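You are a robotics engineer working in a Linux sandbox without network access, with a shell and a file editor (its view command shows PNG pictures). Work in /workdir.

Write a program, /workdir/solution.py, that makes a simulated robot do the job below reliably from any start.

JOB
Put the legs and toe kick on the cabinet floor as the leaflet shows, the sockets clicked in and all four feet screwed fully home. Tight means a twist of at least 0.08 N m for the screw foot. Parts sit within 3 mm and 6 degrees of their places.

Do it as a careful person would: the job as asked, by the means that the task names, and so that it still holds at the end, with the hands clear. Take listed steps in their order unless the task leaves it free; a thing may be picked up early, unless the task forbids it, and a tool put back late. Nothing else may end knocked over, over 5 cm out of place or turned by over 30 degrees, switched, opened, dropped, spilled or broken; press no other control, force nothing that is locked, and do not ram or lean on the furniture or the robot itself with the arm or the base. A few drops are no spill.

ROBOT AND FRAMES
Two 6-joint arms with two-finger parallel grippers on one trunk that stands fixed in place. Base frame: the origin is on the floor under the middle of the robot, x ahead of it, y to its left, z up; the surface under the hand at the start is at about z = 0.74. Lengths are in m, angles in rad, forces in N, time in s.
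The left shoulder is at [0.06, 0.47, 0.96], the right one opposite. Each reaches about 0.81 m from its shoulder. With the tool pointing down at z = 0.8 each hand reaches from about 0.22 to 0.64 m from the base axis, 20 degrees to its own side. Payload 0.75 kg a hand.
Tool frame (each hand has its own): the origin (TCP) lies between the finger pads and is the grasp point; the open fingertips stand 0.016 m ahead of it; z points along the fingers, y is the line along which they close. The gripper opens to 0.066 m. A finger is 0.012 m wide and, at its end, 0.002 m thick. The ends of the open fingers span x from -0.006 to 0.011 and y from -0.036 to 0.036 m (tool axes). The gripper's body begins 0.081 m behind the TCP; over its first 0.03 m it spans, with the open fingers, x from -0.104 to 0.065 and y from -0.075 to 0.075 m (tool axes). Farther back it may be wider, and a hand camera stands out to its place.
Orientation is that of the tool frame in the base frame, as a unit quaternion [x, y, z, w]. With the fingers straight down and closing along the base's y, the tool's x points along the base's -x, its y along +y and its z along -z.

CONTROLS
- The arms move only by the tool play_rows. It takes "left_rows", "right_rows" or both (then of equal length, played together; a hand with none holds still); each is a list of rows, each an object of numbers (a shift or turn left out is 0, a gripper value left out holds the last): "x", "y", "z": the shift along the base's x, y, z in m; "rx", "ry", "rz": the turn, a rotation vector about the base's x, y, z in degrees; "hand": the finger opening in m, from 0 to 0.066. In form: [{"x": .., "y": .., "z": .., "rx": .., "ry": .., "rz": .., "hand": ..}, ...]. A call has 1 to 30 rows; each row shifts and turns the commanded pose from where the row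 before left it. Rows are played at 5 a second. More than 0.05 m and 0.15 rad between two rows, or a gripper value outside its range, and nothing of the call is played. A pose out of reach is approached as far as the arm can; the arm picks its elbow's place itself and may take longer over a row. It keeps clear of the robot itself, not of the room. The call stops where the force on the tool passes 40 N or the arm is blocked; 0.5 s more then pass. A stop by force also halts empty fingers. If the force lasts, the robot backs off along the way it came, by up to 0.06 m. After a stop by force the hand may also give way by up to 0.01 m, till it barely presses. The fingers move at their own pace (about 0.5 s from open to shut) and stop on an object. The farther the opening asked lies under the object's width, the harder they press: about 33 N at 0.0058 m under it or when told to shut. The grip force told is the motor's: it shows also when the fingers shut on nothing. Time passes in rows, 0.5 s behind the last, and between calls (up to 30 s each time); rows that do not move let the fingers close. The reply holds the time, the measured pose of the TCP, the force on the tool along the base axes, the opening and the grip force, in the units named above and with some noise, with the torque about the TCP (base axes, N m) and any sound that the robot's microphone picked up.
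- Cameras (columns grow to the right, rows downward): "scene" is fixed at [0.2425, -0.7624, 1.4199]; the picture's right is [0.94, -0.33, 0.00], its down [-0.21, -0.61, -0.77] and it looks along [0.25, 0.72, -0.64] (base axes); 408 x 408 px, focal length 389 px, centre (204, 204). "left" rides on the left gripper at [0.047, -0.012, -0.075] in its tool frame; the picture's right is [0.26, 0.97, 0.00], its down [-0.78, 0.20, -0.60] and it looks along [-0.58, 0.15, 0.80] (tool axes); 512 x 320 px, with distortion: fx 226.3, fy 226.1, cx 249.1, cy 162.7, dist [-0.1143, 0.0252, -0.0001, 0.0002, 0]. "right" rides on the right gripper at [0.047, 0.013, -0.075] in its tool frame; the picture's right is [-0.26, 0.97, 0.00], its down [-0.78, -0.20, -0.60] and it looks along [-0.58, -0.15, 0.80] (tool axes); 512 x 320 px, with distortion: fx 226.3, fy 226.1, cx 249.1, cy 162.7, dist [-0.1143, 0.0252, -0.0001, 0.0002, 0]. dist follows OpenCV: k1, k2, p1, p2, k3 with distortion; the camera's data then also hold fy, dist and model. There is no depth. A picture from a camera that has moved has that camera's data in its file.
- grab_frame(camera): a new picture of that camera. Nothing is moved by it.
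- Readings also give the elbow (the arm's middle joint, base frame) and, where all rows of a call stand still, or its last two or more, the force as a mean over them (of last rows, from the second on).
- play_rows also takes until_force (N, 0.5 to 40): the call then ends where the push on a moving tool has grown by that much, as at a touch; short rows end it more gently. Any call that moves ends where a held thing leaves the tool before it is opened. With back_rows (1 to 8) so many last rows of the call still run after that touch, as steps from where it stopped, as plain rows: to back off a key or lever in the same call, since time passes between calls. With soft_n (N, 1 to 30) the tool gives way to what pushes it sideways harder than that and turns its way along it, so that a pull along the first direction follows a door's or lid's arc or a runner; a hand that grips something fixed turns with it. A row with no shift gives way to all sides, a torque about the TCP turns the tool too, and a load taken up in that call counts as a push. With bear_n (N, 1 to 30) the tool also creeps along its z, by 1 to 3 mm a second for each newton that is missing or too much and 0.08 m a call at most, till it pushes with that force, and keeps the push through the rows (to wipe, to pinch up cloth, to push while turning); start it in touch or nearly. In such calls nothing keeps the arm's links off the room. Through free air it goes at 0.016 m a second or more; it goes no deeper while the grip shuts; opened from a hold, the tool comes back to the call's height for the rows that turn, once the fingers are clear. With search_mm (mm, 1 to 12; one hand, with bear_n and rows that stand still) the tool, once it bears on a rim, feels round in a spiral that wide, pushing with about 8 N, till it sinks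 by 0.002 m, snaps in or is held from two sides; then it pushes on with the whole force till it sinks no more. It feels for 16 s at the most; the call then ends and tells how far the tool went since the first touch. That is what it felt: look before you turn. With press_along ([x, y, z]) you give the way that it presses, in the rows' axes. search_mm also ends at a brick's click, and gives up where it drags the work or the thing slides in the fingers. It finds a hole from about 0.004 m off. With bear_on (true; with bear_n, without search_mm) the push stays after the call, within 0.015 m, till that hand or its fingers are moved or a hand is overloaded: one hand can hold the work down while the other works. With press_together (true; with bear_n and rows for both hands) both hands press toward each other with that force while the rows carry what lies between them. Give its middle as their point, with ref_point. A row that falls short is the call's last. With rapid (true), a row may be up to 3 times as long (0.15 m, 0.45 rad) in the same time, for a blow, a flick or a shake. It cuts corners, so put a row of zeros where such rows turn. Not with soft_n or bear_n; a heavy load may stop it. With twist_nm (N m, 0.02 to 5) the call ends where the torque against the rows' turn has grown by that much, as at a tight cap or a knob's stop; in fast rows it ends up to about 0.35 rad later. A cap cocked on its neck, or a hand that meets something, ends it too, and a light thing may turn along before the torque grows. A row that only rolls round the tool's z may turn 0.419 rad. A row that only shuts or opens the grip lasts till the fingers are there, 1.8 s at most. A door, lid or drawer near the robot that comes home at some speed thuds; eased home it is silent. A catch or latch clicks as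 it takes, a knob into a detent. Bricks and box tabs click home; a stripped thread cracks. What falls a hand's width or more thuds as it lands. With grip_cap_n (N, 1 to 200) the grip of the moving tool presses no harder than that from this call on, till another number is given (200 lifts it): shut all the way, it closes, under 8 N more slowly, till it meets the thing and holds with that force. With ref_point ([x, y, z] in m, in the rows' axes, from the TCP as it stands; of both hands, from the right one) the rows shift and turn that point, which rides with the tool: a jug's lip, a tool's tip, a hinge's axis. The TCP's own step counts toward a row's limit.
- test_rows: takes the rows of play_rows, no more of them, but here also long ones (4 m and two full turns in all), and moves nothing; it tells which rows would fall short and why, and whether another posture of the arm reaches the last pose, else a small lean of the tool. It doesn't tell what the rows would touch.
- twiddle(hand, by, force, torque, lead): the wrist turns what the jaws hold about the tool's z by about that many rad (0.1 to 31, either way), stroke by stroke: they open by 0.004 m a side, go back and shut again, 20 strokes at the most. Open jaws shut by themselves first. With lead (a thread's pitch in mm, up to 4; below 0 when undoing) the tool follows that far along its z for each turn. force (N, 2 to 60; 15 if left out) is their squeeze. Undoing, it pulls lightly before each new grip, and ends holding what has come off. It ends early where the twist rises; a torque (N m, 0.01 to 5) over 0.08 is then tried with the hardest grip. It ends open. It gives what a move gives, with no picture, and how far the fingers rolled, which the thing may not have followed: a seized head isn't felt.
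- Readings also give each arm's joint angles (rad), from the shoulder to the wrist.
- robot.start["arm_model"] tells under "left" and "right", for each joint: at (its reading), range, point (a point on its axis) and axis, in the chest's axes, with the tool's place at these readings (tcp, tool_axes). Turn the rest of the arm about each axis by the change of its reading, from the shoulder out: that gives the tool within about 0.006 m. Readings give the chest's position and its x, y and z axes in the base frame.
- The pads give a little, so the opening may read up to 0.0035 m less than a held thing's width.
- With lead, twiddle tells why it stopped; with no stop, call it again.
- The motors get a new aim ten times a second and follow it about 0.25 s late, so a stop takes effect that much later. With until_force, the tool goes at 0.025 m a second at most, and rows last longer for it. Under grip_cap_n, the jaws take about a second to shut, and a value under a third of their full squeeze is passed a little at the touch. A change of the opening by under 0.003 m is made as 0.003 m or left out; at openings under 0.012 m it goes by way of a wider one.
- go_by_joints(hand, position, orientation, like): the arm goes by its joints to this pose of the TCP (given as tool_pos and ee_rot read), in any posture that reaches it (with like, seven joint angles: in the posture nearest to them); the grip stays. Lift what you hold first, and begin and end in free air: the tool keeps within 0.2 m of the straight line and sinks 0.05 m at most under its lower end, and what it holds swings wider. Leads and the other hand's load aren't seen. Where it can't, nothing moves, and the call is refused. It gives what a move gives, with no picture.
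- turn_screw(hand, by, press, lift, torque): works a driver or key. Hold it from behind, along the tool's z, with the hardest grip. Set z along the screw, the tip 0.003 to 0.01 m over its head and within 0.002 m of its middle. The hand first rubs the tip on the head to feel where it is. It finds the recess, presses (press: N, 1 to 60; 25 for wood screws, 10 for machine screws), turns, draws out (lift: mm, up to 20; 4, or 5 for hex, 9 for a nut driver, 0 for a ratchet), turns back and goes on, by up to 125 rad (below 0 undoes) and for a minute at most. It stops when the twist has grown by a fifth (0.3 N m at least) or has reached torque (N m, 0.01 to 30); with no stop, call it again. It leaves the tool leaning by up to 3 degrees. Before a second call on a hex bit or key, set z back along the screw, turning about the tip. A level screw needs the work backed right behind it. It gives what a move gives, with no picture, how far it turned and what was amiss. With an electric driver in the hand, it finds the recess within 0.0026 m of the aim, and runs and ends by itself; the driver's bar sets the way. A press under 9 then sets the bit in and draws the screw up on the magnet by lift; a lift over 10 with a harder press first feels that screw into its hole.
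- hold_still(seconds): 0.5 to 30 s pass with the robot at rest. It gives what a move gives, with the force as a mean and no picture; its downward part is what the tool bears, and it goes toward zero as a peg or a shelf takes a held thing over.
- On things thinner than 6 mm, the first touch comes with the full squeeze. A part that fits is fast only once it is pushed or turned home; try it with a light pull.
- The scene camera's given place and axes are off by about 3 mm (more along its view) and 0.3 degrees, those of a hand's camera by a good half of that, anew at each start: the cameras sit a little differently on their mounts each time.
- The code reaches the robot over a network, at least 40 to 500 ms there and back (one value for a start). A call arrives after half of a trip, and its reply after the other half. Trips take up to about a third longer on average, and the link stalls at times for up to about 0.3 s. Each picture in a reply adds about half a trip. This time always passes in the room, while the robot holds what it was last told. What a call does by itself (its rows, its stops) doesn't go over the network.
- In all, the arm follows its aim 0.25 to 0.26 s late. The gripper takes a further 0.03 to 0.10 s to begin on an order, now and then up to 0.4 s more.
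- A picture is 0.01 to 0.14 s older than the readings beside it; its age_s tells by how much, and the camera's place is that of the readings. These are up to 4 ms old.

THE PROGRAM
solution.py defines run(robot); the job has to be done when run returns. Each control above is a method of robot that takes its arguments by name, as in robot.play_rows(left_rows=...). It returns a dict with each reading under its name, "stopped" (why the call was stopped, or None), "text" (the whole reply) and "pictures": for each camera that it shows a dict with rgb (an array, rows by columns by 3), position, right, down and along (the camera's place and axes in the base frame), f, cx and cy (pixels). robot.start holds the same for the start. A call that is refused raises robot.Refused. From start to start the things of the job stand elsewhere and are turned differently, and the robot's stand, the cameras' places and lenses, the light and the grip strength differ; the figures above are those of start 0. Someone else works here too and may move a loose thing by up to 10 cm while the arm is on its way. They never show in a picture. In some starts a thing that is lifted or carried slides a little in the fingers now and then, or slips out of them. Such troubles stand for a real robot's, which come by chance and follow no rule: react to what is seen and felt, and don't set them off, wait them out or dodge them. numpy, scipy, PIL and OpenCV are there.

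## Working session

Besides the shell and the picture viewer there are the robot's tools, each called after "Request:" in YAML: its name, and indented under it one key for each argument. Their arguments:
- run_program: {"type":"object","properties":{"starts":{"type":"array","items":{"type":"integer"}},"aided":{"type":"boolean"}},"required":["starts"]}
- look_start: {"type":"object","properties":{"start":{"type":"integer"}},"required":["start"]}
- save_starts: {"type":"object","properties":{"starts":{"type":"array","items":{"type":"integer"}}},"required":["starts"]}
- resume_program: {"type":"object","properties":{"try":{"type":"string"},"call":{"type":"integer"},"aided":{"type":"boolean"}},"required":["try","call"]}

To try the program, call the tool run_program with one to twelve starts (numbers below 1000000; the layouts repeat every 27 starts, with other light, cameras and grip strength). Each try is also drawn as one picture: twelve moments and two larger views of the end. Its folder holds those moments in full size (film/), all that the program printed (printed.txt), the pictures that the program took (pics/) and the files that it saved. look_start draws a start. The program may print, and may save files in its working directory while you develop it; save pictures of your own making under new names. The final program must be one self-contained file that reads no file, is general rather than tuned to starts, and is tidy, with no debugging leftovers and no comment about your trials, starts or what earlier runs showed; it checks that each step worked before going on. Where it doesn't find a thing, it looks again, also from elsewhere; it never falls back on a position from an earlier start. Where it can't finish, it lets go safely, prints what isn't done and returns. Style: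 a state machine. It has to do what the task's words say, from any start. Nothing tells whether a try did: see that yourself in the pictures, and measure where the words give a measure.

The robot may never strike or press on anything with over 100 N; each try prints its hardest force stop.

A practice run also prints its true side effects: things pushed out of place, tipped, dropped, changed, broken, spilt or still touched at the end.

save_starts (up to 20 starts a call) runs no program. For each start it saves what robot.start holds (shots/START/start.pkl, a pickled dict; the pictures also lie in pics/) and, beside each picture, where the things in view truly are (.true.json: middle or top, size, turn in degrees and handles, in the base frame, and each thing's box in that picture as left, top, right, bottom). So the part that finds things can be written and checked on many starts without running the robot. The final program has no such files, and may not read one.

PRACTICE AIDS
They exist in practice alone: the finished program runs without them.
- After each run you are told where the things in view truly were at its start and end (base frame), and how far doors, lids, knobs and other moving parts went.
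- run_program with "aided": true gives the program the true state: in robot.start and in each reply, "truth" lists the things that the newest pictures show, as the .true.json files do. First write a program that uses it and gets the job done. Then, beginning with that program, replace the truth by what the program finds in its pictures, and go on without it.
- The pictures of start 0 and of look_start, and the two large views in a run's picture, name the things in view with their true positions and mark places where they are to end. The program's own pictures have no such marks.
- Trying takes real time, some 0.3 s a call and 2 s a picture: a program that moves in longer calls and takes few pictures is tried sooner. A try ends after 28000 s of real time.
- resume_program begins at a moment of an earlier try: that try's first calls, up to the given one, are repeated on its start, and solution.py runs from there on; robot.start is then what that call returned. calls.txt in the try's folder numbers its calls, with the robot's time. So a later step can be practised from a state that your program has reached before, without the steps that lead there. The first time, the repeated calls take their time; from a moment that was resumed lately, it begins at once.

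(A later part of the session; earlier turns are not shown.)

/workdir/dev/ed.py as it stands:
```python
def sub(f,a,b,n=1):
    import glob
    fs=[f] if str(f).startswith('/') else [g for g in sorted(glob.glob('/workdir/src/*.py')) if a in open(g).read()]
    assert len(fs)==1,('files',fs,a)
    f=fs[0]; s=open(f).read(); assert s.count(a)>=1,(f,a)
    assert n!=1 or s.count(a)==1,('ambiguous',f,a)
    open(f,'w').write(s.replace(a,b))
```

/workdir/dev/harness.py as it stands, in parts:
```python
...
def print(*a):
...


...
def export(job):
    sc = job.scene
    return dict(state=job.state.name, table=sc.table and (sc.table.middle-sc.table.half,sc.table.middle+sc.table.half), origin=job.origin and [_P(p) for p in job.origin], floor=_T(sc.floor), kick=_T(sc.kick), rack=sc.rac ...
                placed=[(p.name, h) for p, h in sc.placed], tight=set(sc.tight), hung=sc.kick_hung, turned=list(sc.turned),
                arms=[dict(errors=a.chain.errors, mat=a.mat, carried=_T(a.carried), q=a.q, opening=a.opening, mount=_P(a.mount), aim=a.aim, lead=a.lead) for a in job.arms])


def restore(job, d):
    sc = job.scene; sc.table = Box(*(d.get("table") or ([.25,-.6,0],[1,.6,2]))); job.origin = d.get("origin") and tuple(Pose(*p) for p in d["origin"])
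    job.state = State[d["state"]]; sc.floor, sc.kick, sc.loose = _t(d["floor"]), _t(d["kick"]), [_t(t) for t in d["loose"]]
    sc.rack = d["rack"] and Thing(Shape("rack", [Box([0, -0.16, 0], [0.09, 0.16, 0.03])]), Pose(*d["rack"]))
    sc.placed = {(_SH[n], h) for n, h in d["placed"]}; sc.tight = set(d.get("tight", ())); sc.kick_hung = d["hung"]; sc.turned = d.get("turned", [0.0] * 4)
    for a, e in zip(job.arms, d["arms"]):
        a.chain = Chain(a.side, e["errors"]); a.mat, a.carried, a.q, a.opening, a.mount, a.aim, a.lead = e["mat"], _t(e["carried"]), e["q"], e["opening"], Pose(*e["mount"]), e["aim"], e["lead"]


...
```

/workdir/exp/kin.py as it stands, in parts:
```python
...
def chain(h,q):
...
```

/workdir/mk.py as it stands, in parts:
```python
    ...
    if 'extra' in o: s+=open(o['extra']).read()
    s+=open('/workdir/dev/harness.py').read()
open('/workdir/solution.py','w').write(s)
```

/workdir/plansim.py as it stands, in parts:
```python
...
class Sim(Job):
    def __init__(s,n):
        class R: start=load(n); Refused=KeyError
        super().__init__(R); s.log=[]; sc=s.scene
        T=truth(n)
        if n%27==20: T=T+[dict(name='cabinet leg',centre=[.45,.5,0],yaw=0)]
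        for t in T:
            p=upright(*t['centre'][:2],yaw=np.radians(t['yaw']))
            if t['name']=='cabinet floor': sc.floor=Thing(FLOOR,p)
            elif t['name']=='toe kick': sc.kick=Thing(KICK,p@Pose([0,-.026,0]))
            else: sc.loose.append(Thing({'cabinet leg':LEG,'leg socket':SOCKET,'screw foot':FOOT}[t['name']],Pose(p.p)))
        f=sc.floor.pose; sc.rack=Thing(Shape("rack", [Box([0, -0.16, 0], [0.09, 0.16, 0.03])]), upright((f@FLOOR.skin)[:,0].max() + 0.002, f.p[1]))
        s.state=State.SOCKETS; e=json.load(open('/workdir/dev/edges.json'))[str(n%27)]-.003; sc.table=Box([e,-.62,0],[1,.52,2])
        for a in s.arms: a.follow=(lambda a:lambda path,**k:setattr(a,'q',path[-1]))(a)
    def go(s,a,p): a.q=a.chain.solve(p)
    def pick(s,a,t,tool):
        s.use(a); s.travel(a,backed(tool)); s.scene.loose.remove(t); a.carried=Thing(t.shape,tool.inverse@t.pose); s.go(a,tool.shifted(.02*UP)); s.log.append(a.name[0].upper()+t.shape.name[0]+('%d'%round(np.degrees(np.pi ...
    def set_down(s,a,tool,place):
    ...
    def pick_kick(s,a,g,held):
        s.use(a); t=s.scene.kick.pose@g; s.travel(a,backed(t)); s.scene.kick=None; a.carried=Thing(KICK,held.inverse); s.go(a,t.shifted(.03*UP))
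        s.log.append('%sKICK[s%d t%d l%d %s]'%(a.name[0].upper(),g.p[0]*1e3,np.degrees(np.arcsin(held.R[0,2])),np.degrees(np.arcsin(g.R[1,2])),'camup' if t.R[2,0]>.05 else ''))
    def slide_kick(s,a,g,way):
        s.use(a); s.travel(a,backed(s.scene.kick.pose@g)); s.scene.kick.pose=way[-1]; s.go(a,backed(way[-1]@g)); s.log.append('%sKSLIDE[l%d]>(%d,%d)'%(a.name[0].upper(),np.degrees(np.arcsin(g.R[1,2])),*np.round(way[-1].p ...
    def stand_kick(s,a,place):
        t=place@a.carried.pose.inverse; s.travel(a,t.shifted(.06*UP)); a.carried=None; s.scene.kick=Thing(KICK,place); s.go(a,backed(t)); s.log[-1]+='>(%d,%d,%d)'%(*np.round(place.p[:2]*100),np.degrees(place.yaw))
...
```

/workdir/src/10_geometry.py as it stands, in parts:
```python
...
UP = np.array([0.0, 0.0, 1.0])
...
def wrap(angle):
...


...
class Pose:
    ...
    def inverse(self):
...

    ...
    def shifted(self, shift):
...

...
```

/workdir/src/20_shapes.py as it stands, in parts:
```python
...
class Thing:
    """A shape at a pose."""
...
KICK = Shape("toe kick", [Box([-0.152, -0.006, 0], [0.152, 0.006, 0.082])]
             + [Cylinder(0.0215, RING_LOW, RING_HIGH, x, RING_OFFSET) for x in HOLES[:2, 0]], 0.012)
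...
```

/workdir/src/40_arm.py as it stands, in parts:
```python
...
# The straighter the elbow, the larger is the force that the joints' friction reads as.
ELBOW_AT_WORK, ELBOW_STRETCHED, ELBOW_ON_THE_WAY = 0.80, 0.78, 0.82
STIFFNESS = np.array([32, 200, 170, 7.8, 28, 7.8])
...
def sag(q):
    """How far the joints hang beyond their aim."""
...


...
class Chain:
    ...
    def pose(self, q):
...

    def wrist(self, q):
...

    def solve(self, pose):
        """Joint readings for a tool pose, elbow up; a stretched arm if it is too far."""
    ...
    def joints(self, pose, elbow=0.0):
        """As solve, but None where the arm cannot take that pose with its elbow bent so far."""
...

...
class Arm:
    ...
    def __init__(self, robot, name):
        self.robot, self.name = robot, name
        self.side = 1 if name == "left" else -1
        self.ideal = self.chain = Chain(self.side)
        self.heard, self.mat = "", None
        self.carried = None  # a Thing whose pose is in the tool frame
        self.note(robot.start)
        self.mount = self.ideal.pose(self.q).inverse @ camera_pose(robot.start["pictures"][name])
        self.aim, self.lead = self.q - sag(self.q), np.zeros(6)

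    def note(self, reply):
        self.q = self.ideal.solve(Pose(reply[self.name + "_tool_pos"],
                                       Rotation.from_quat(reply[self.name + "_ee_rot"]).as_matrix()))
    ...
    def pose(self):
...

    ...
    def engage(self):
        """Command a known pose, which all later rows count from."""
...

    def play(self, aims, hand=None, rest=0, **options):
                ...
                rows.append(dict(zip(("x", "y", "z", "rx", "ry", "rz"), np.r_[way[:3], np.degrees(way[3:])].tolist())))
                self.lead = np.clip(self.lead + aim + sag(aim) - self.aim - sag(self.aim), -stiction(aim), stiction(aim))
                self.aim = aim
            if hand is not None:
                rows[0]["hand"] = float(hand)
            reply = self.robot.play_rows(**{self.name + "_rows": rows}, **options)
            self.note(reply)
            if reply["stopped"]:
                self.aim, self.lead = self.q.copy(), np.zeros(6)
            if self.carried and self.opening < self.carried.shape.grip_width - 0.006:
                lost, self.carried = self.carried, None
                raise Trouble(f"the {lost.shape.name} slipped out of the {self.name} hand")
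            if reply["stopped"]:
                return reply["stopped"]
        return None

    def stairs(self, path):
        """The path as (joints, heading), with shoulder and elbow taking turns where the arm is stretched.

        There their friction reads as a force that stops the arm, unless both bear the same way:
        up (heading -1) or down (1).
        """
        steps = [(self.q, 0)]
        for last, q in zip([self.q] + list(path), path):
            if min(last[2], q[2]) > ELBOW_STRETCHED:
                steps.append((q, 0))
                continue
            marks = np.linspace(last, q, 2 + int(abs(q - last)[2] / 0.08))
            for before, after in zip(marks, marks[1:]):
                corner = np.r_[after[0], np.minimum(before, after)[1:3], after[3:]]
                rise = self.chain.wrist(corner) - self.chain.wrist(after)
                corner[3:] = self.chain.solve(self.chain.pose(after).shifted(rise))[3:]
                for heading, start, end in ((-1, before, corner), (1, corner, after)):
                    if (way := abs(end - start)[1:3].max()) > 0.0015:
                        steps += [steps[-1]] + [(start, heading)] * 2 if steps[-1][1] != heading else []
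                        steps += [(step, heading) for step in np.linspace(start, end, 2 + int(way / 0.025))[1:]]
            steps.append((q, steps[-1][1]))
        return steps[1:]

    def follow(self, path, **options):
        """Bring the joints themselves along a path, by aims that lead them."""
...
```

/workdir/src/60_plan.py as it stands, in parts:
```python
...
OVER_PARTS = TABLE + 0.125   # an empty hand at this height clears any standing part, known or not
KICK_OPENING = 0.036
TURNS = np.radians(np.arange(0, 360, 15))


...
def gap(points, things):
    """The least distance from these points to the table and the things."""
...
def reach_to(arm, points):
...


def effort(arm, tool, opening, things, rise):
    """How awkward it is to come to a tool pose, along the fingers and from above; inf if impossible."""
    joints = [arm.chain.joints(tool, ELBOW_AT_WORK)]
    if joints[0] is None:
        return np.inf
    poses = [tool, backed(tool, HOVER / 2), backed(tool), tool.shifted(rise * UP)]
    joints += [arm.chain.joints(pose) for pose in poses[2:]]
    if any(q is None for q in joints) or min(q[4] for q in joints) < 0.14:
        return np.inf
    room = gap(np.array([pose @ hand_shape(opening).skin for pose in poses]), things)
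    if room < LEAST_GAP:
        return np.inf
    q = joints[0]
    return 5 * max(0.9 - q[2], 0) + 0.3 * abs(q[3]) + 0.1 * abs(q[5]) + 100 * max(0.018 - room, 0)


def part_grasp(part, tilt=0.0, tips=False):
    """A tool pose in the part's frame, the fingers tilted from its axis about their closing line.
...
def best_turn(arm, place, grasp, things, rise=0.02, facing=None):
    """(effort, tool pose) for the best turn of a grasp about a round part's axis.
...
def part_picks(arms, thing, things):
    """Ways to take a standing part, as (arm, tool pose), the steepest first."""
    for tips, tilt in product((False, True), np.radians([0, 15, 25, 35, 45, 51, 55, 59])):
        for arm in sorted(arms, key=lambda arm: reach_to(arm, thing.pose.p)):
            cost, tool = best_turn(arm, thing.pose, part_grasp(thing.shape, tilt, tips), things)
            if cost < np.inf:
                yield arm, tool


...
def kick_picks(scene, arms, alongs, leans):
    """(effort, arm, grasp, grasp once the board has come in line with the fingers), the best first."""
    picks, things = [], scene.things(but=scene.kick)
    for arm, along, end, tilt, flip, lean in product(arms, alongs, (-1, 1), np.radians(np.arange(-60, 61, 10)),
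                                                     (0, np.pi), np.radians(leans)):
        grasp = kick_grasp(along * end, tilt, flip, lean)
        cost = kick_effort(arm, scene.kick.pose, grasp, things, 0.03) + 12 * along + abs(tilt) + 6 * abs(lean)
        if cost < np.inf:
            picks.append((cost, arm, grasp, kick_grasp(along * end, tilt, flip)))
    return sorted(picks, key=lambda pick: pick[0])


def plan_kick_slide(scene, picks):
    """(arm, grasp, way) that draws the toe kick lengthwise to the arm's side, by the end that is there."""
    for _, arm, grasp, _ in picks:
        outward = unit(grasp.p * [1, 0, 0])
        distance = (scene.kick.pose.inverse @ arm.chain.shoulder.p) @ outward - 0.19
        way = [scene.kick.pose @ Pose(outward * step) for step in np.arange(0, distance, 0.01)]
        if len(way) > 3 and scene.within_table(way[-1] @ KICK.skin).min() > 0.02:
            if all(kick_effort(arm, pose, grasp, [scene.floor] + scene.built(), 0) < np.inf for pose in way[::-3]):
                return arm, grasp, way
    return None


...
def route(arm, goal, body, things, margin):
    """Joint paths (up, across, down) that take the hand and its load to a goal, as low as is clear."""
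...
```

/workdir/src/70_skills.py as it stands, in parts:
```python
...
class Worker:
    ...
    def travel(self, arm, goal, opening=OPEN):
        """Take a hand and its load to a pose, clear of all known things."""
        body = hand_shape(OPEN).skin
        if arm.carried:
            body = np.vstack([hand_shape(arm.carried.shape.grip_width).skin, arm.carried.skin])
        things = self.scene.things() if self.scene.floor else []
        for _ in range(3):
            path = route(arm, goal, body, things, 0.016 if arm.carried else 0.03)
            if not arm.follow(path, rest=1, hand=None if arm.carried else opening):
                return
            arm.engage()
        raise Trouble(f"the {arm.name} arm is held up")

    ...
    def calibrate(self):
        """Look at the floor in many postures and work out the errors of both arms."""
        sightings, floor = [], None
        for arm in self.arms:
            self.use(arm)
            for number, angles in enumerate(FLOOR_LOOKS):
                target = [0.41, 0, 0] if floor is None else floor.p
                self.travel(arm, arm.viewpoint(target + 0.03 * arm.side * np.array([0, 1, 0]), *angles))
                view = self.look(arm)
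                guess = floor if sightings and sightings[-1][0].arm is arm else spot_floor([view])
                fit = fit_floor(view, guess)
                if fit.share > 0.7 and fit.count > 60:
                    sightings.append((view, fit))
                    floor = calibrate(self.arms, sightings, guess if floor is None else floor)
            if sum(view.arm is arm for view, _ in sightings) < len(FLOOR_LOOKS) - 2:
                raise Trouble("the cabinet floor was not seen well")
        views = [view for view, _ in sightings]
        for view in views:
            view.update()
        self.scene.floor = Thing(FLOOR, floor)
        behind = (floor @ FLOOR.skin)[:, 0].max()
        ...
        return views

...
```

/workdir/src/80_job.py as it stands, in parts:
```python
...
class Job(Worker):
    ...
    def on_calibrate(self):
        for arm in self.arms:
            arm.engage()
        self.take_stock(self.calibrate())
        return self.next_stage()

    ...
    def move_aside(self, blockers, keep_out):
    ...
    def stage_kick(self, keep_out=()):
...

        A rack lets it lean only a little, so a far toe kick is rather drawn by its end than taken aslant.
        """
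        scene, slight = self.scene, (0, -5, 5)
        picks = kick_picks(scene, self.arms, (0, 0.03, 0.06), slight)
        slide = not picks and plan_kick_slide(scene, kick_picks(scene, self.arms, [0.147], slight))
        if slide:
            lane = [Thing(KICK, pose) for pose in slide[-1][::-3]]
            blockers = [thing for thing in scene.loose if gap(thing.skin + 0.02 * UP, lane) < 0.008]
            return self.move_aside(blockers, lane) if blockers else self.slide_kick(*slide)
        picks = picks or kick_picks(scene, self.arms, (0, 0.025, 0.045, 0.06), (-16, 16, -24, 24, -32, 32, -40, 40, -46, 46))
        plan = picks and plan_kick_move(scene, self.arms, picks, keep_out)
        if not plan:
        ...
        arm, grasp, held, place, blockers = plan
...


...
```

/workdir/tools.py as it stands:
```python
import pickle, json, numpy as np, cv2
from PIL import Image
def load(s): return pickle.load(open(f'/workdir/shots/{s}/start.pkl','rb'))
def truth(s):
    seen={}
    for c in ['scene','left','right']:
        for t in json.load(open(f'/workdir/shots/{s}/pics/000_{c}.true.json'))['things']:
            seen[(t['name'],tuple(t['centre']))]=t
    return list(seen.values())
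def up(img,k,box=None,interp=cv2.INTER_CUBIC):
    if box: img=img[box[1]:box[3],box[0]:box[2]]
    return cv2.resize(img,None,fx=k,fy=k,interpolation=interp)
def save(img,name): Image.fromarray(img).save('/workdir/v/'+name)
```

```bash
cd /workdir; cat > /tmp/t2.py <<'EOF'
import sys; sys.path[:0]=['/workdir']
sys.argv=sys.argv[:1]
exec(open('/workdir/plansim.py').read().split("if __name__")[0])
for n in range(27):
    j=Sim(n); sc=j.scene; l=sc.rack.pose.inverse@sc.kick.pose
    print(n,'floor',sc.floor.pose.p[:2].round(3),'%.0f'%np.degrees(sc.floor.pose.yaw),'kick in rack frame',(l.p[:2]*1e3).round(),'%.0f'%np.degrees(l.yaw),'x %.3f'%sc.kick.pose.p[0])
EOF
python /tmp/t2.py
```

```text
0 floor [0.408 0.037] -101 kick in rack frame [ 86. -11.] 88 x 0.643
1 floor [0.411 0.032] -94 kick in rack frame [ 52. -12.] -90 x 0.595
2 floor [ 0.465 -0.06 ] -93 kick in rack frame [ 50. -70.] -90 x 0.645
3 floor [0.399 0.023] -89 kick in rack frame [71. -3.] -90 x 0.595
4 floor [ 0.411 -0.057] 4 kick in rack frame [82. 20.] 92 x 0.655
5 floor [ 0.417 -0.014] -86 kick in rack frame [46. 34.] -90 x 0.595
6 floor [ 0.41  -0.066] -89 kick in rack frame [ 60. -14.] -90 x 0.595
7 floor [ 0.421 -0.152] -87 kick in rack frame [44. 22.] -90 x 0.595
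8 floor [0.462 0.031] -90 kick in rack frame [104.  80.] 98 x 0.688
9 floor [ 0.425 -0.055] -88 kick in rack frame [ 43. -25.] -90 x 0.595
10 floor [0.47 0.07] -90 kick in rack frame [53.  0.] -90 x 0.645
11 floor [ 0.416 -0.05 ] -87 kick in rack frame [ 49. -30.] -90 x 0.595
12 floor [0.402 0.027] -91 kick in rack frame [ 34. -35.] -90 x 0.561
13 floor [0.423 0.09 ] -84 kick in rack frame [ 35. -20.] -90 x 0.595
14 floor [ 0.416 -0.041] -93 kick in rack frame [49. 11.] -90 x 0.595
15 floor [ 0.47  -0.055] -101 kick in rack frame [ 26. -25.] -90 x 0.645
16 floor [ 0.426 -0.073] -89 kick in rack frame [44. -7.] -90 x 0.595
17 floor [ 0.485 -0.049] -91 kick in rack frame [ 81. -47.] -83 x 0.690
18 floor [ 0.421 -0.095] -96 kick in rack frame [ 79. 284.] -107 x 0.637
19 floor [ 0.391 -0.079] -90 kick in rack frame [82. -1.] -90 x 0.595
20 floor [ 0.42 -0.08] -90 kick in rack frame [53.  0.] -90 x 0.595
21 floor [ 0.344 -0.004] -87 kick in rack frame [163. -37.] 93 x 0.637
22 floor [ 0.413 -0.048] -94 kick in rack frame [ 50. -32.] -90 x 0.595
23 floor [ 0.399 -0.019] -94 kick in rack frame [64. 39.] -90 x 0.595
24 floor [ 0.413 -0.007] -86 kick in rack frame [ 50. -23.] -90 x 0.595
25 floor [ 0.412 -0.08 ] -2 kick in rack frame [25. 50.] -90 x 0.595
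26 floor [ 0.406 -0.077] -92 kick in rack frame [132.  86.] 87 x 0.665
```

```bash
cd /workdir; python - <<'EOF'
from tools import *
ims=[]
for n in (21,19,12,26,8,0):
    im=load(n)['pictures']['scene']['rgb']; im=(255*(im/255.)**.7).astype(np.uint8)[90:330,60:400]; im=up(im,1.5); cv2.putText(im,str(n),(4,18),0,.6,(255,255,0),2); ims.append(im)
save(np.vstack([np.hstack(ims[:3]),np.hstack(ims[3:])]),'a.png')
EOF
```

```text
(no output)
```

View /workdir/v/a.png

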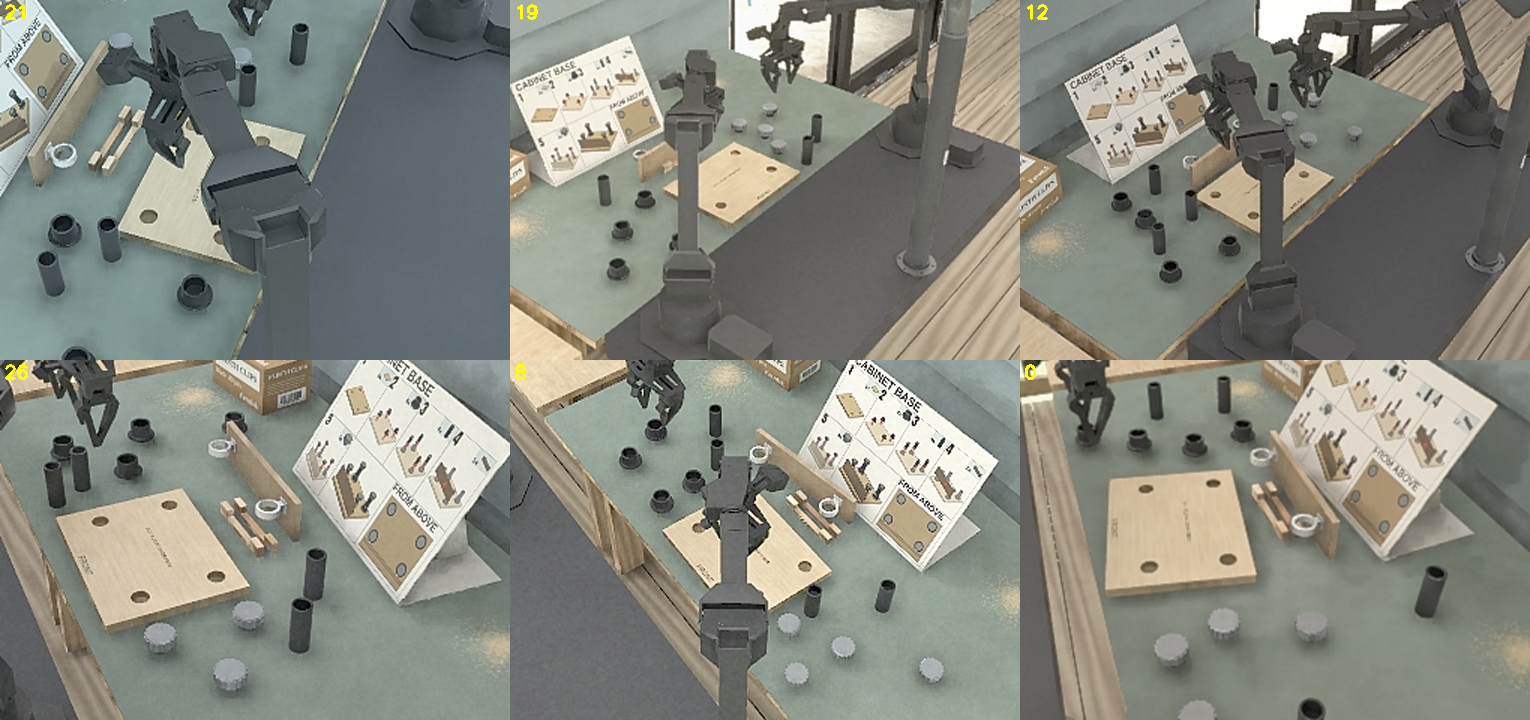

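```bash
cd /workdir; cat > /tmp/e.py <<'EOF'
exec(open('/workdir/dev/ed.py').read())
sub(0,"ELBOW_AT_WORK, ELBOW_STRETCHED, ELBOW_ON_THE_WAY = 0.80, 0.78, 0.82","ELBOW_LEAST, ELBOW_STRETCHED, ELBOW_ON_THE_WAY = 0.58, 0.8, 0.84")
sub(0,"""        self.aim, self.lead = self.q - sag(self.q), np.zeros(6)

    def note""","""        self.aim, self.lead = self.q - sag(self.q), np.zeros(6)
        self.adrift = True   # the commanded pose is not known exactly, as after a stop

    def note""")
sub(0,"""        self.aim, self.lead = self.q - sag(self.q), np.zeros(6)
        pose = self.ideal.pose(self.aim)""","""        self.aim, self.lead, self.adrift = self.q - sag(self.q), np.zeros(6), False
        pose = self.ideal.pose(self.aim)""")
sub(0,"self.aim, self.lead = self.q.copy(), np.zeros(6)","self.aim, self.lead, self.adrift = self.q.copy(), np.zeros(6), True")
sub(0,"""        up (heading -1) or down (1).
        \"\"\"
        steps = [(self.q, 0)]
        for last, q in zip([self.q] + list(path), path):
            if min(last[2], q[2]) > ELBOW_STRETCHED:
                steps.append((q, 0))
                continue
            marks = np.linspace(last, q, 2 + int(abs(q - last)[2] / 0.08))
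            for before, after in zip(marks, marks[1:]):
                corner = np.r_[after[0], np.minimum(before, after)[1:3], after[3:]]
                rise = self.chain.wrist(corner) - self.chain.wrist(after)
                corner[3:] = self.chain.solve(self.chain.pose(after).shifted(rise))[3:]
""","""        up (heading -1) or down (1). Small changes of the elbow, which hardly shift the tool, are left out.
        \"\"\"
        def with_arm(q, shoulder, elbow):
            moved = np.r_[q[0], shoulder, elbow, q[3:]]
            return self.chain.solve(self.chain.pose(q).shifted(self.chain.wrist(moved) - self.chain.wrist(q)))

        steps = [(self.q, 0)]
        for q in path:
            last = steps[-1][0]
            if min(last[2], q[2]) > ELBOW_STRETCHED - 0.02:
                steps.append((q, 0))
                continue
            if abs(q - last)[2] < 0.03:
                q = with_arm(q, q[1] + (q - last)[2] / 2, last[2])
            marks = np.linspace(last, q, 2 + int(abs(q - last)[2] / 0.08))
            for before, after in zip(marks, marks[1:]):
                corner = with_arm(after, *np.minimum(before, after)[1:3])
""")
sub(0,"""            path = route(arm, goal, body, things, 0.016 if arm.carried else 0.03)
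            if not arm.follow(path, rest=1, hand=None if arm.carried else opening):
                return
            arm.engage()
""","""            if arm.adrift:
                arm.engage()
            path = route(arm, goal, body, things, 0.016 if arm.carried else 0.03)
            if not arm.follow(path, rest=1, hand=None if arm.carried else opening):
                return
""")
sub(0,"""        for _ in range(3):
            if arm.adrift""","""        for _ in range(5):
            if arm.adrift""")
sub(0,"joints = [arm.chain.joints(tool, ELBOW_AT_WORK)]","joints = [arm.chain.joints(tool, ELBOW_LEAST)]")
sub(0,"    return 5 * max(0.9 - q[2], 0) + 0.3 * abs(q[3])","    strain = 5 * max(0.95 - q[2], 0) + STRAINED * (q[2] < ELBOW_STRETCHED)\n    return strain + 0.3 * abs(q[3])")
sub(0,"KICK_OPENING = 0.036\n","KICK_OPENING = 0.036\nSTRAINED = 10.0        # the effort of a stretched arm, which is a last resort\n")
sub(0,"""    for tips, tilt in product((False, True), np.radians([0, 15, 25, 35, 45, 51, 55, 59])):
        for arm in sorted(arms, key=lambda arm: reach_to(arm, thing.pose.p)):
            cost, tool = best_turn(arm, thing.pose, part_grasp(thing.shape, tilt, tips), things)
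            if cost < np.inf:
                yield arm, tool
""","""    strained = []
    for tips, tilt in product((False, True), np.radians([0, 15, 25, 35, 45, 51, 55, 59])):
        for arm in sorted(arms, key=lambda arm: reach_to(arm, thing.pose.p)):
            cost, tool = best_turn(arm, thing.pose, part_grasp(thing.shape, tilt, tips), things)
            if cost < STRAINED:
                yield arm, tool
            elif cost < np.inf:
                strained.append((cost, arm, tool))
    yield from (option[1:] for option in sorted(strained, key=lambda option: option[0]))
""")
sub(0,"""        A rack lets it lean only a little, so a far toe kick is rather drawn by its end than taken aslant.
        \"\"\"
        scene, slight = self.scene, (0, -5, 5)
        picks = kick_picks(scene, self.arms, (0, 0.03, 0.06), slight)
        slide = not picks and plan_kick_slide(scene, kick_picks(scene, self.arms, [0.147], slight))
        if slide:
            lane = [Thing(KICK, pose) for pose in slide[-1][::-3]]
            blockers = [thing for thing in scene.loose if gap(thing.skin + 0.02 * UP, lane) < 0.008]
            return self.move_aside(blockers, lane) if blockers else self.slide_kick(*slide)
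        picks = picks or kick_picks(scene, self.arms, (0, 0.025, 0.045, 0.06), (-16, 16, -24, 24, -32, 32, -40, 40, -46, 46))
        plan = picks""","""        A far toe kick is drawn by its end or taken aslant; where it stands square, it may be in
        the rack, which lets it lean only a little.
        \"\"\"
        scene, slight = self.scene, (0, -5, 5)
        picks, slide = kick_picks(scene, self.arms, (0, 0.03, 0.06), slight), None
        if not picks or picks[0][0] > STRAINED:
            slide = plan_kick_slide(scene, kick_picks(scene, self.arms, [0.147], slight))
            if not (picks or slide) or abs(wrap(scene.kick.pose.yaw + np.pi / 2)) > 0.05:
                picks += kick_picks(scene, self.arms, (0, 0.025, 0.045, 0.06), np.outer([16, 24, 32, 40, 46], [-1, 1]).flat)
                picks.sort(key=lambda pick: pick[0])
        if slide and (not picks or slide[0] < picks[0][0]):
            lane = [Thing(KICK, pose) for pose in slide[-1][::-3]]
            blockers = [thing for thing in scene.loose if gap(thing.skin + 0.02 * UP, lane) < 0.008]
            return self.move_aside(blockers, lane) if blockers else self.slide_kick(*slide[1:])
        plan = picks""")
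sub(0,"""    \"\"\"(arm, grasp, way) that draws the toe kick lengthwise to the arm's side, by the end that is there.\"\"\"
    for _, arm, grasp, _ in picks:""","""    \"\"\"(effort, arm, grasp, way) that draws the toe kick lengthwise to the arm's side, by the end that is there.\"\"\"
    for cost, arm, grasp, _ in picks:""")
sub(0,"                return arm, grasp, way\n","                return cost, arm, grasp, way\n")
sub(0,"(0, np.pi), np.radians(leans)):","(0, np.pi), np.radians(list(leans))):")
sub(0,"""        for arm in self.arms:
            arm.engage()
        self.take_stock""","""        self.take_stock""")
sub('/workdir/dev/harness.py','e["aim"], e["lead"]\n','e["aim"], e["lead"]; a.adrift = e.get("adrift", True)\n')
sub('/workdir/dev/harness.py','lead=a.lead)','lead=a.lead, adrift=a.adrift)')
sub('/workdir/plansim.py',"        for a in s.arms: a.follow=","        for a in s.arms: a.adrift=False; a.follow=")
sub('/workdir/plansim.py',"def go(s,a,p): a.q=a.chain.solve(p)","def go(s,a,p): a.q=a.chain.solve(p)\n    def q2(s,a,p): q=a.chain.solve(p)[2]; return ' q%.2f!K'%q if q<.8 else ''")
sub('/workdir/plansim.py',"if tool.lean<3 else ''))","if tool.lean<3 else '')+s.q2(a,tool))")
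sub('/workdir/plansim.py',"'camup' if t.R[2,0]>.05 else ''))","s.q2(a,t)))")
sub('/workdir/plansim.py',"*np.round(way[-1].p[:2]*100)))\n    def stand","*np.round(way[-1].p[:2]*100))+s.q2(a,way[0]@g))\n    def stand")
EOF
python /tmp/e.py
cat > dev/ps.sh <<'EOF'
#!/bin/bash
cd /workdir; export OMP_NUM_THREADS=1 OPENBLAS_NUM_THREADS=1
python plansim.py $(seq 0 2 26) > /tmp/p0.txt 2>&1 & python plansim.py $(seq 1 2 25) > /tmp/p1.txt 2>&1; wait; sort -n /tmp/p0.txt /tmp/p1.txt | cut -c1-260 | sed 's/KICK.s0 t0 l0 .HUNG//'
EOF
chmod +x dev/ps.sh; dev/ps.sh
```

```text
0 7s 19 ops LKICK[s45 t-29 l-27 ]>(55,33,59) L
1 8s 21 ops RFLOOR(36,0,-90) LKICK[s-60 t50 l3 ]>(49,33,-90) L
2 6s 23 ops LFLOOR(38,0,-90) RKSLIDE[l3]>(64,-27) RKICK[s30 t-29 l4 ]>(57,-36,-90) R
3 7s 19 ops RFLOOR(36,0,-90) LKICK[s-60 t50 l3 ]>(49,33,-90) L
4 9s 22 ops LFLOOR(36,-4,-79) RKICK[s-25 t29 l-33 ]>(55,-21,90) R
5 8s 19 ops LFLOOR(36,0,-90) LKICK[s-60 t50 l3 ]>(52,30,-90) L
6 6s 21 ops LFLOOR(36,-1,-90) RKICK[s30 t-39 l3 ]>(46,-33,-90) R
7 8s 22 ops RFLOOR(36,-1,-90) RKICK[s30 t-39 l0 ]>(48,-33,-90) R
8 6s 21 ops RFLOOR(39,2,-95) LKICK[s45 t-20 l-29 ]>(55,30,90) L
9 6s 19 ops LFLOOR(35,-5,-85) RKICK[s30 t-39 l3 ]>(51,-39,-90) R
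10 5s 22 ops RFLOOR(38,0,-90) LKSLIDE[l3]>(64,27) q0.72!K LKICK[s-30 t29 l4 ]>(52,27,-90) L
11 7s 20 ops LFLOOR(36,0,-90) RKICK[s30 t-39 l3 ]>(54,-33,-59) R
12 6s 21 ops RFLOOR(36,0,-90) RKICK[s60 t-39 l0 ]>(58,-33,-90) R
13 8s 20 ops LFLOOR(35,5,-100) LKICK[s-60 t39 l3 ]>(49,33,-135) L
14 7s 20 ops RFLOOR(36,0,-90) RKICK[s60 t-50 l3 ]>(52,-36,-90) R
15 6s 22 ops RFLOOR(39,-2,-85) RKSLIDE[l3]>(64,-27) q0.75!K RKICK[s30 t-29 l4 ]>(60,-39,-105) R
16 6s 20 ops LFLOOR(35,-6,-80) RKICK[s30 t-39 l3 ]>(49,-36,-90) R
17 6s 21 ops LFLOOR(38,0,-90) RKICK[s60 t-10 l45 ]>(43,-33,-90) R
18 7s 20 ops LFLOOR(36,-3,-85) LKICK[s0 t0 l24 ]>(55,21,-105) L
19 7s 21 ops LFLOOR(36,-1,-90) RKICK[s30 t-39 l3 ]>(34,-33,-90) R
20 5s 19 ops LFLOOR(36,-1,-90) RKICK[s30 t-39 l3 ]>(48,-33,-90) R
21 6s 18 ops RKICK[s-45 t20 l-29 ]>(58,-33,90) R
22 5s 19 ops RFLOOR(36,0,-90) RKICK[s30 t-39 l3 ]>(52,-36,-90) R
23 8s 21 ops RFLOOR(36,0,-90) LKICK[s-60 t50 l3 ]>(58,33,-90) L
24 7s 20 ops LFLOOR(36,0,-90) RKICK[s60 t-50 l3 ]>(60,-36,-105) Ll59 q0.70!K>(30,3) R
25 9s 22 ops LFLOOR(36,-4,-80) RKICK[s60 t-50 l3 ]>(42,-36,-90) R
26 12s 21 ops LFLOOR(35,-5,-80) LKICK[s25 t-29 l-38  q0.66!K]>(51,18,90) LKICK[s0 t10 l0 ]HUNG
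```

```bash
cd /workdir; python mk.py v "stop=job.troubles>5"; cat exp/kick_only.py
```

```text
_cal = Job.on_calibrate
def _oc(self):
    _cal(self); return State.KICK
Job.on_calibrate = _oc
def _ok(self):
    self.stage_kick()
    return State.DONE if self.scene.kick.pose.p[0] < .6 or abs(self.scene.kick.pose.p[1]) > .2 else State.KICK
Job.on_kick = _ok
```

Request:
run_program:
  starts: [26,24,4,15]
  aided: true

```text
start 26: the program ran to its end; ended at 1360 s after 503 calls; force stops 1, the hardest at 40 N; side effects: none; picture: runs/037_start26/film.png
truly, at the start (base frame, m): cabinet floor middle [0.406, -0.077, 0.749], turned -92.0 degrees; cabinet leg middle [0.312, 0.144, 0.782], turned 88.0 degrees; cabinet leg middle [0.371, 0.175, 0.782], turned 11.0 degrees; cabinet leg middle [0.613, -0.278, 0.782], turned -2.0 degrees; cabinet leg middle [0.535, -0.371, 0.782], turned 112.0 degrees; toe kick middle [0.639, 0.01, 0.781], turned 87.0 degrees; leg socket middle [0.464, 0.178, 0.76], turned 96.0 degrees; leg socket middle [0.372, 0.297, 0.76], turned -151.0 degrees; leg socket middle [0.724, 0.242, 0.76], turned 17.0 degrees; leg socket middle [0.536, 0.298, 0.76], turned 68.0 degrees; screw foot middle [0.398, -0.535, 0.757], turned 13.0 degrees; screw foot middle [0.407, -0.399, 0.757], turned -15.0 degrees; screw foot middle [0.486, -0.3, 0.757], turned -72.0 degrees; screw foot middle [0.345, -0.29, 0.757], turned -146.0 degrees
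truly, at the end (base frame, m): cabinet floor middle [0.345, -0.052, 0.749], turned -77.0 degrees; cabinet leg middle [0.272, 0.044, 0.806], turned 70.0 degrees; cabinet leg middle [0.399, 0.073, 0.806], turned -82.0 degrees; cabinet leg middle [0.321, -0.171, 0.806], turned 56.0 degrees; toe kick middle [0.639, 0.01, 0.781], turned 87.0 degrees; leg socket middle [0.272, 0.044, 0.768], turned 79.0 degrees; leg socket middle [0.321, -0.171, 0.768], turned -170.0 degrees; leg socket middle [0.399, 0.073, 0.768], turned 164.0 degrees; leg socket middle [0.448, -0.142, 0.768], turned 94.0 degrees; screw foot middle [0.398, -0.535, 0.757], turned 13.0 degrees; screw foot middle [0.407, -0.399, 0.757], turned -15.0 degrees; screw foot middle [0.486, -0.3, 0.757], turned -72.0 degrees; screw foot middle [0.345, -0.29, 0.757], turned -146.0 degrees
KICK: the right arm does not reach a pose
KICK: the toe kick cannot be brought into reach
KICK: the toe kick cannot be brought into reach
KICK: the toe kick cannot be brought into reach
KICK: the toe kick cannot be brought into reach
KICK: the toe kick cannot be brought into reach
troubles 6 calls 503

start 24: the program ran to its end; ended at 1227 s after 556 calls; force stops 0; side effects: none; picture: runs/037_start24/film.png
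truly, at the start (base frame, m): cabinet floor middle [0.413, -0.007, 0.749], turned -86.0 degrees; cabinet leg middle [0.529, 0.286, 0.782], turned 62.0 degrees; cabinet leg middle [0.688, 0.039, 0.782], turned -141.0 degrees; cabinet leg middle [0.489, -0.337, 0.782], turned 41.0 degrees; cabinet leg middle [0.585, -0.349, 0.782], turned 115.0 degrees; toe kick middle [0.621, -0.03, 0.781], turned -90.0 degrees; leg socket middle [0.548, 0.367, 0.76], turned -142.0 degrees; leg socket middle [0.357, 0.217, 0.76], turned -57.0 degrees; leg socket middle [0.374, 0.418, 0.76], turned 45.0 degrees; leg socket middle [0.322, 0.326, 0.76], turned -83.0 degrees; screw foot middle [0.337, -0.359, 0.757], turned 91.0 degrees; screw foot middle [0.559, -0.229, 0.757], turned 16.0 degrees; screw foot middle [0.463, -0.446, 0.757], turned 96.0 degrees; screw foot middle [0.426, -0.23, 0.757], turned 107.0 degrees
truly, at the end (base frame, m): cabinet floor middle [0.37, 0.006, 0.749], turned -83.0 degrees; cabinet leg middle [0.435, 0.125, 0.806], turned -20.0 degrees; cabinet leg middle [0.688, 0.039, 0.782], turned -141.0 degrees; cabinet leg middle [0.464, -0.093, 0.806], turned 153.0 degrees; cabinet leg middle [0.335, -0.11, 0.806], turned 167.0 degrees; toe kick middle [0.621, -0.03, 0.781], turned -90.0 degrees; leg socket middle [0.436, 0.125, 0.768], turned -180.0 degrees; leg socket middle [0.307, 0.109, 0.768], turned -79.0 degrees; leg socket middle [0.464, -0.093, 0.768], turned 68.0 degrees; leg socket middle [0.335, -0.11, 0.768], turned -101.0 degrees; screw foot middle [0.337, -0.359, 0.757], turned 91.0 degrees; screw foot middle [0.559, -0.229, 0.757], turned 16.0 degrees; screw foot middle [0.463, -0.446, 0.757], turned 96.0 degrees; screw foot middle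 [0.426, -0.23, 0.757], turned 107.0 degrees
SOCKETS: the left hand missed the socket
LEGS: the leg does not go in
LEGS: no leg can be reached
LEGS: no leg can be reached
LEGS: no leg can be reached
LEGS: no leg can be reached
troubles 6 calls 556

start 4: the program ran to its end; ended at 2011 s after 915 calls; force stops 1, the hardest at 40 N; side effects: none; picture: runs/037_start4/film.png
truly, at the start (base frame, m): cabinet floor middle [0.411, -0.057, 0.749], turned 4.0 degrees; cabinet leg middle [0.471, 0.178, 0.782], turned -131.0 degrees; cabinet leg middle [0.484, 0.243, 0.782], turned -170.0 degrees; cabinet leg middle [0.344, -0.248, 0.782], turned 98.0 degrees; cabinet leg middle [0.689, -0.353, 0.782], turned 166.0 degrees; toe kick middle [0.629, -0.038, 0.781], turned 92.0 degrees; leg socket middle [0.62, 0.177, 0.76], turned 66.0 degrees; leg socket middle [0.368, 0.321, 0.76], turned -92.0 degrees; leg socket middle [0.587, 0.421, 0.76], turned 137.0 degrees; leg socket middle [0.341, 0.226, 0.76], turned 145.0 degrees; screw foot middle [0.46, -0.286, 0.757], turned 143.0 degrees; screw foot middle [0.282, -0.38, 0.757], turned -111.0 degrees; screw foot middle [0.592, -0.441, 0.757], turned 141.0 degrees; screw foot middle [0.388, -0.416, 0.757], turned 73.0 degrees
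truly, at the end (base frame, m): cabinet floor middle [0.352, -0.021, 0.749], turned -87.0 degrees; cabinet leg middle [0.427, 0.093, 0.806], turned 145.0 degrees; cabinet leg middle [0.297, 0.086, 0.806], turned 121.0 degrees; cabinet leg middle [0.308, -0.133, 0.806], turned 48.0 degrees; cabinet leg middle [0.438, -0.126, 0.806], turned -75.0 degrees; toe kick middle [0.292, -0.024, 0.799], turned -87.0 degrees; leg socket middle [0.297, 0.087, 0.768], turned -81.0 degrees; leg socket middle [0.308, -0.133, 0.768], turned -120.0 degrees; leg socket middle [0.438, -0.127, 0.768], turned 139.0 degrees; leg socket middle [0.427, 0.093, 0.768], turned 58.0 degrees; screw foot middle [0.438, -0.126, 0.847], turned -133.0 degrees; screw foot middle [0.308, -0.133, 0.847], turned -143.0 degrees; screw foot middle [0.427, 0.093, 0.847], turned -2.0 degrees; screw foot middle [0.297, 0.086, 0.847], turned -22.0 degrees
LEGS: the leg does not go in
troubles 1 calls 915

start 15: the program ran to its end; ended at 1807 s after 900 calls; force stops 2, the hardest at 40 N; side effects: none; picture: runs/037_start15/film.png
truly, at the start (base frame, m): cabinet floor middle [0.47, -0.055, 0.749], turned -101.0 degrees; cabinet leg middle [0.484, 0.177, 0.782], turned -70.0 degrees; cabinet leg middle [0.435, 0.387, 0.782], turned -122.0 degrees; cabinet leg middle [0.491, -0.401, 0.782], turned 106.0 degrees; cabinet leg middle [0.534, -0.339, 0.782], turned 173.0 degrees; toe kick middle [0.671, -0.08, 0.781], turned -90.0 degrees; leg socket middle [0.338, 0.27, 0.76], turned 72.0 degrees; leg socket middle [0.511, 0.249, 0.76], turned 102.0 degrees; leg socket middle [0.618, 0.195, 0.76], turned -130.0 degrees; leg socket middle [0.669, 0.28, 0.76], turned -92.0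 degrees; screw foot middle [0.389, -0.296, 0.757], turned -80.0 degrees; screw foot middle [0.622, -0.373, 0.757], turned 14.0 degrees; screw foot middle [0.404, -0.386, 0.757], turned 157.0 degrees; screw foot middle [0.699, -0.333, 0.757], turned -113.0 degrees
truly, at the end (base frame, m): cabinet floor middle [0.386, -0.003, 0.749], turned -92.0 degrees; cabinet leg middle [0.469, 0.104, 0.806], turned 63.0 degrees; cabinet leg middle [0.34, 0.108, 0.806], turned -128.0 degrees; cabinet leg middle [0.333, -0.111, 0.806], turned 5.0 degrees; cabinet leg middle [0.463, -0.116, 0.806], turned 136.0 degrees; toe kick middle [0.326, -0.001, 0.799], turned -92.0 degrees; leg socket middle [0.462, -0.116, 0.768], turned 102.0 degrees; leg socket middle [0.339, 0.108, 0.768], turned 115.0 degrees; leg socket middle [0.332, -0.112, 0.768], turned -163.0 degrees; leg socket middle [0.469, 0.104, 0.768], turned 164.0 degrees; screw foot middle [0.463, -0.116, 0.847], turned -133.0 degrees; screw foot middle [0.469, 0.104, 0.847], turned 58.0 degrees; screw foot middle [0.333, -0.111, 0.847], turned 54.0 degrees; screw foot middle [0.34, 0.108, 0.847], turned 166.0 degrees
SOCKETS: the socket is not where it was
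troubles 1 calls 900
```

```bash
cd /workdir; grep -n "PRINT\|stopped" runs/037_start26/log.txt | head -5 | cut -c1-170; awk '/STEP KICK/{f=1} f' runs/037_start26/log.txt | head -50 | cut -c1-170
```

```text
108:    #94 t295 l 4  p [361.8  45.5 780.3] F [  9.4 -13.    2.8] M [42. 36.  5.] o39.1 stopped in row 4 (left hand): the force on the tool passed its limit at 40 N (the 
493:PRINT KICK: the right arm does not reach a pose
526:PRINT KICK: the toe kick cannot be brought into reach
556:PRINT KICK: the toe kick cannot be brought into reach
586:PRINT KICK: the toe kick cannot be brought into reach
STEP KICK call 339 t823 cpu15
> pick_kick R <[-25.   0.  70.] y22.6 l53.0> <[-25.   0.  70.] y-0.0 l30.0> #339
  #340 t833 r 23  p [ 527.1 -128.9  987.1] F [-20.  -13.2  -6.8] M [ 22. -36.   0.] o66.1 
  #342 t840 r 30  p [594.1 -84.1 915.5] F [4.5 3.4 5.7] M [-29.  30.  10.] o55.1 
  #343 t846 r 27  p [630.9 -63.7 846. ] F [-2.1  1.5  4.6] M [-28.  37.   6.] o55.1 
  > approach R <[667.4 -24.1 810. ] y109.3 l53.0> #344
    #345 t853 r 27  p [658.9 -29.2 818.4] F [-14.2 -11.    4.8] M [-12.  13.   3.] o55.1 
PRINT KICK: the right arm does not reach a pose
STEP RECOVER call 345 t853 cpu19
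#346 t854 l 0  p [ 290.6  427.  1025. ] F [-5.9  2.8 -2.1] M [ 7. 22. -6.] o66.1 
#347 t856 r 4  p [658.6 -29.4 817.7] F [-3.2 -2.8  3.5] M [-4.  4. -1.] o66.1 
#348 t862 r 30  p [649.6 -35.6 835.9] F [ 7.6  4.5 -2.1] M [ 1. 15. -4.] o66.1 
#349 t865 r 9  p [623.6 -55.7 848.7] F [20.9 15.4 -6.4] M [-26.  43.  -4.] o66.1 
#350 t866 r 0  p [623.4 -55.6 848.8] F [ 9.9  9.1 -1.4] M [-27.  27.   1.] o66.1 
> take_stock #350
  #351 t873 r 30  p [424.  -67.1 990.1] F [15.2 15.   0.1] M [ 39. -18.  -5.] o66.1 
  #352 t878 r 20  p [ 297.9 -129.2 1053.2] F [ 9.2 12.5  3.5] M [ 6.  8. -4.] o66.1 
  #354 t884 r 27  p [ 530.7 -224.7 1034.7] F [-15.8  -7.9  -7.4] M [  4. -37.  -5.] o66.1 
  #356 t891 r 27  p [ 530.6 -303.  1020.4] F [24.5  8.6  6.5] M [ 1. 10.  2.] o66.1 
  #358 t898 r 28  p [ 555.8 -365.5 1024.6] F [-22.3  -4.5  -8.1] M [ 16. -34.   6.] o66.1 
  #360 t905 r 28  p [ 394.5 -393.7 1042.2] F [16.6  2.1  3.1] M [  0. -45.  -4.] o66.1 
  #362 t912 r 30  p [ 318.  -220.8 1023.1] F [12.6 10.2  4.8] M [-39.  22.   3.] o66.1 
  #363 t914 r 3  p [ 317.6 -220.7 1023.1] F [8.8 7.5 1.8] M [-14.   3.   8.] o66.1 
  #365 t921 r 30  p [ 299.5 -414.  1023.2] F [11.9  3.6  3.9] M [-7. -9. -2.] o66.1 
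  #366 t923 r 4  p [ 299.2 -414.1 1023. ] F [12.   4.1  4.2] M [-10.  -1.  -1.] o66.1 
  #367 t928 l 24  p [ 303.3  141.3 1045.7] F [-4.9 10.2 -3.6] M [27. 18. -2.] o66.1 
  #369 t935 l 27  p [ 527.   236.1 1029.5] F [-21.    9.7  -9.6] M [-12. -36.   4.] o66.1 
  #371 t942 l 27  p [ 527.6  317.9 1016.9] F [20.5 -7.1  4. ] M [ 2. -8. -3.] o66.1 
  #373 t949 l 28  p [ 548.8  378.3 1021.8] F [-7.6  0.8 -1.5] M [11.  8. -1.] o66.1 
  #375 t956 l 28  p [ 388.9  405.4 1042. ] F [15.  -1.4  2.6] M [ -7. -22.   2.] o66.1 
  #377 t963 l 30  p [ 317.3  235.9 1021.2] F [11.9 -9.9  4.4] M [18. 40. -4.] o66.1 
  #378 t964 l 3  p [ 317.1  236.  1021.2] F [10.9 -9.   2.9] M [15. 37. -4.] o66.1 
  > read_scene [12] #379
    =spot_kick#379 <[669.    1.2 740. ] y86.7 l0.0>
    =fit_part#379 <[ 346.4 -294.   740.5] y0.0 l0.0> share 0.82 n 95
    =fit_part#379 <[ 407.3 -404.1  739.7] y0.0 l0.0> share 0.74 n 120
    =fit_part#379 <[ 397.8 -539.2  739.4] y0.0 l0.0> share 0.83 n 105
    =fit_part#379 <[ 486.8 -305.3  739.7] y0.0 l0.0> share 0.73 n 191
    = True
STEP KICK call 379 t964 cpu21
PRINT KICK: the toe kick cannot be brought into reach
STEP RECOVER call 379 t964 cpu21
#380 t967 l 0  p [ 316.8  236.  1021.5] F [ 3.3 -3.   1.6] M [25. 25.  2.] o66.1 
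#381 t968 r 0  p [ 297.5 -415.5 1023.6] F [-4.6 -0.6 -2.5] M [-12.  32.   0.] o66.1 
> take_stock #381
  #382 t975 l 30  p [ 302.7  142.6 1049.6] F [-7.1 10.8 -5.3] M [25. 19.  4.] o66.1 
  #383 t976 l 2  p [ 302.8  142.4 1049.7] F [-5.5  7.8 -2.6] M [19. 12.  4.] o66.1 
  #385 t983 l 27  p [ 526.4  236.  1029.1] F [-19.3   9.3  -8.1] M [-10. -33.   2.] o66.1 
  #387 t990 l 27  p [ 527.9  317.9 1017.8] F [21.7 -7.6  4.4] M [ -3. -14.  -4.] o66.1 
  #389 t997 l 28  p [ 549.5  378.1 1021.3] F [-11.5   2.   -2.4] M [ 8.  0. -4.] o66.1 
```

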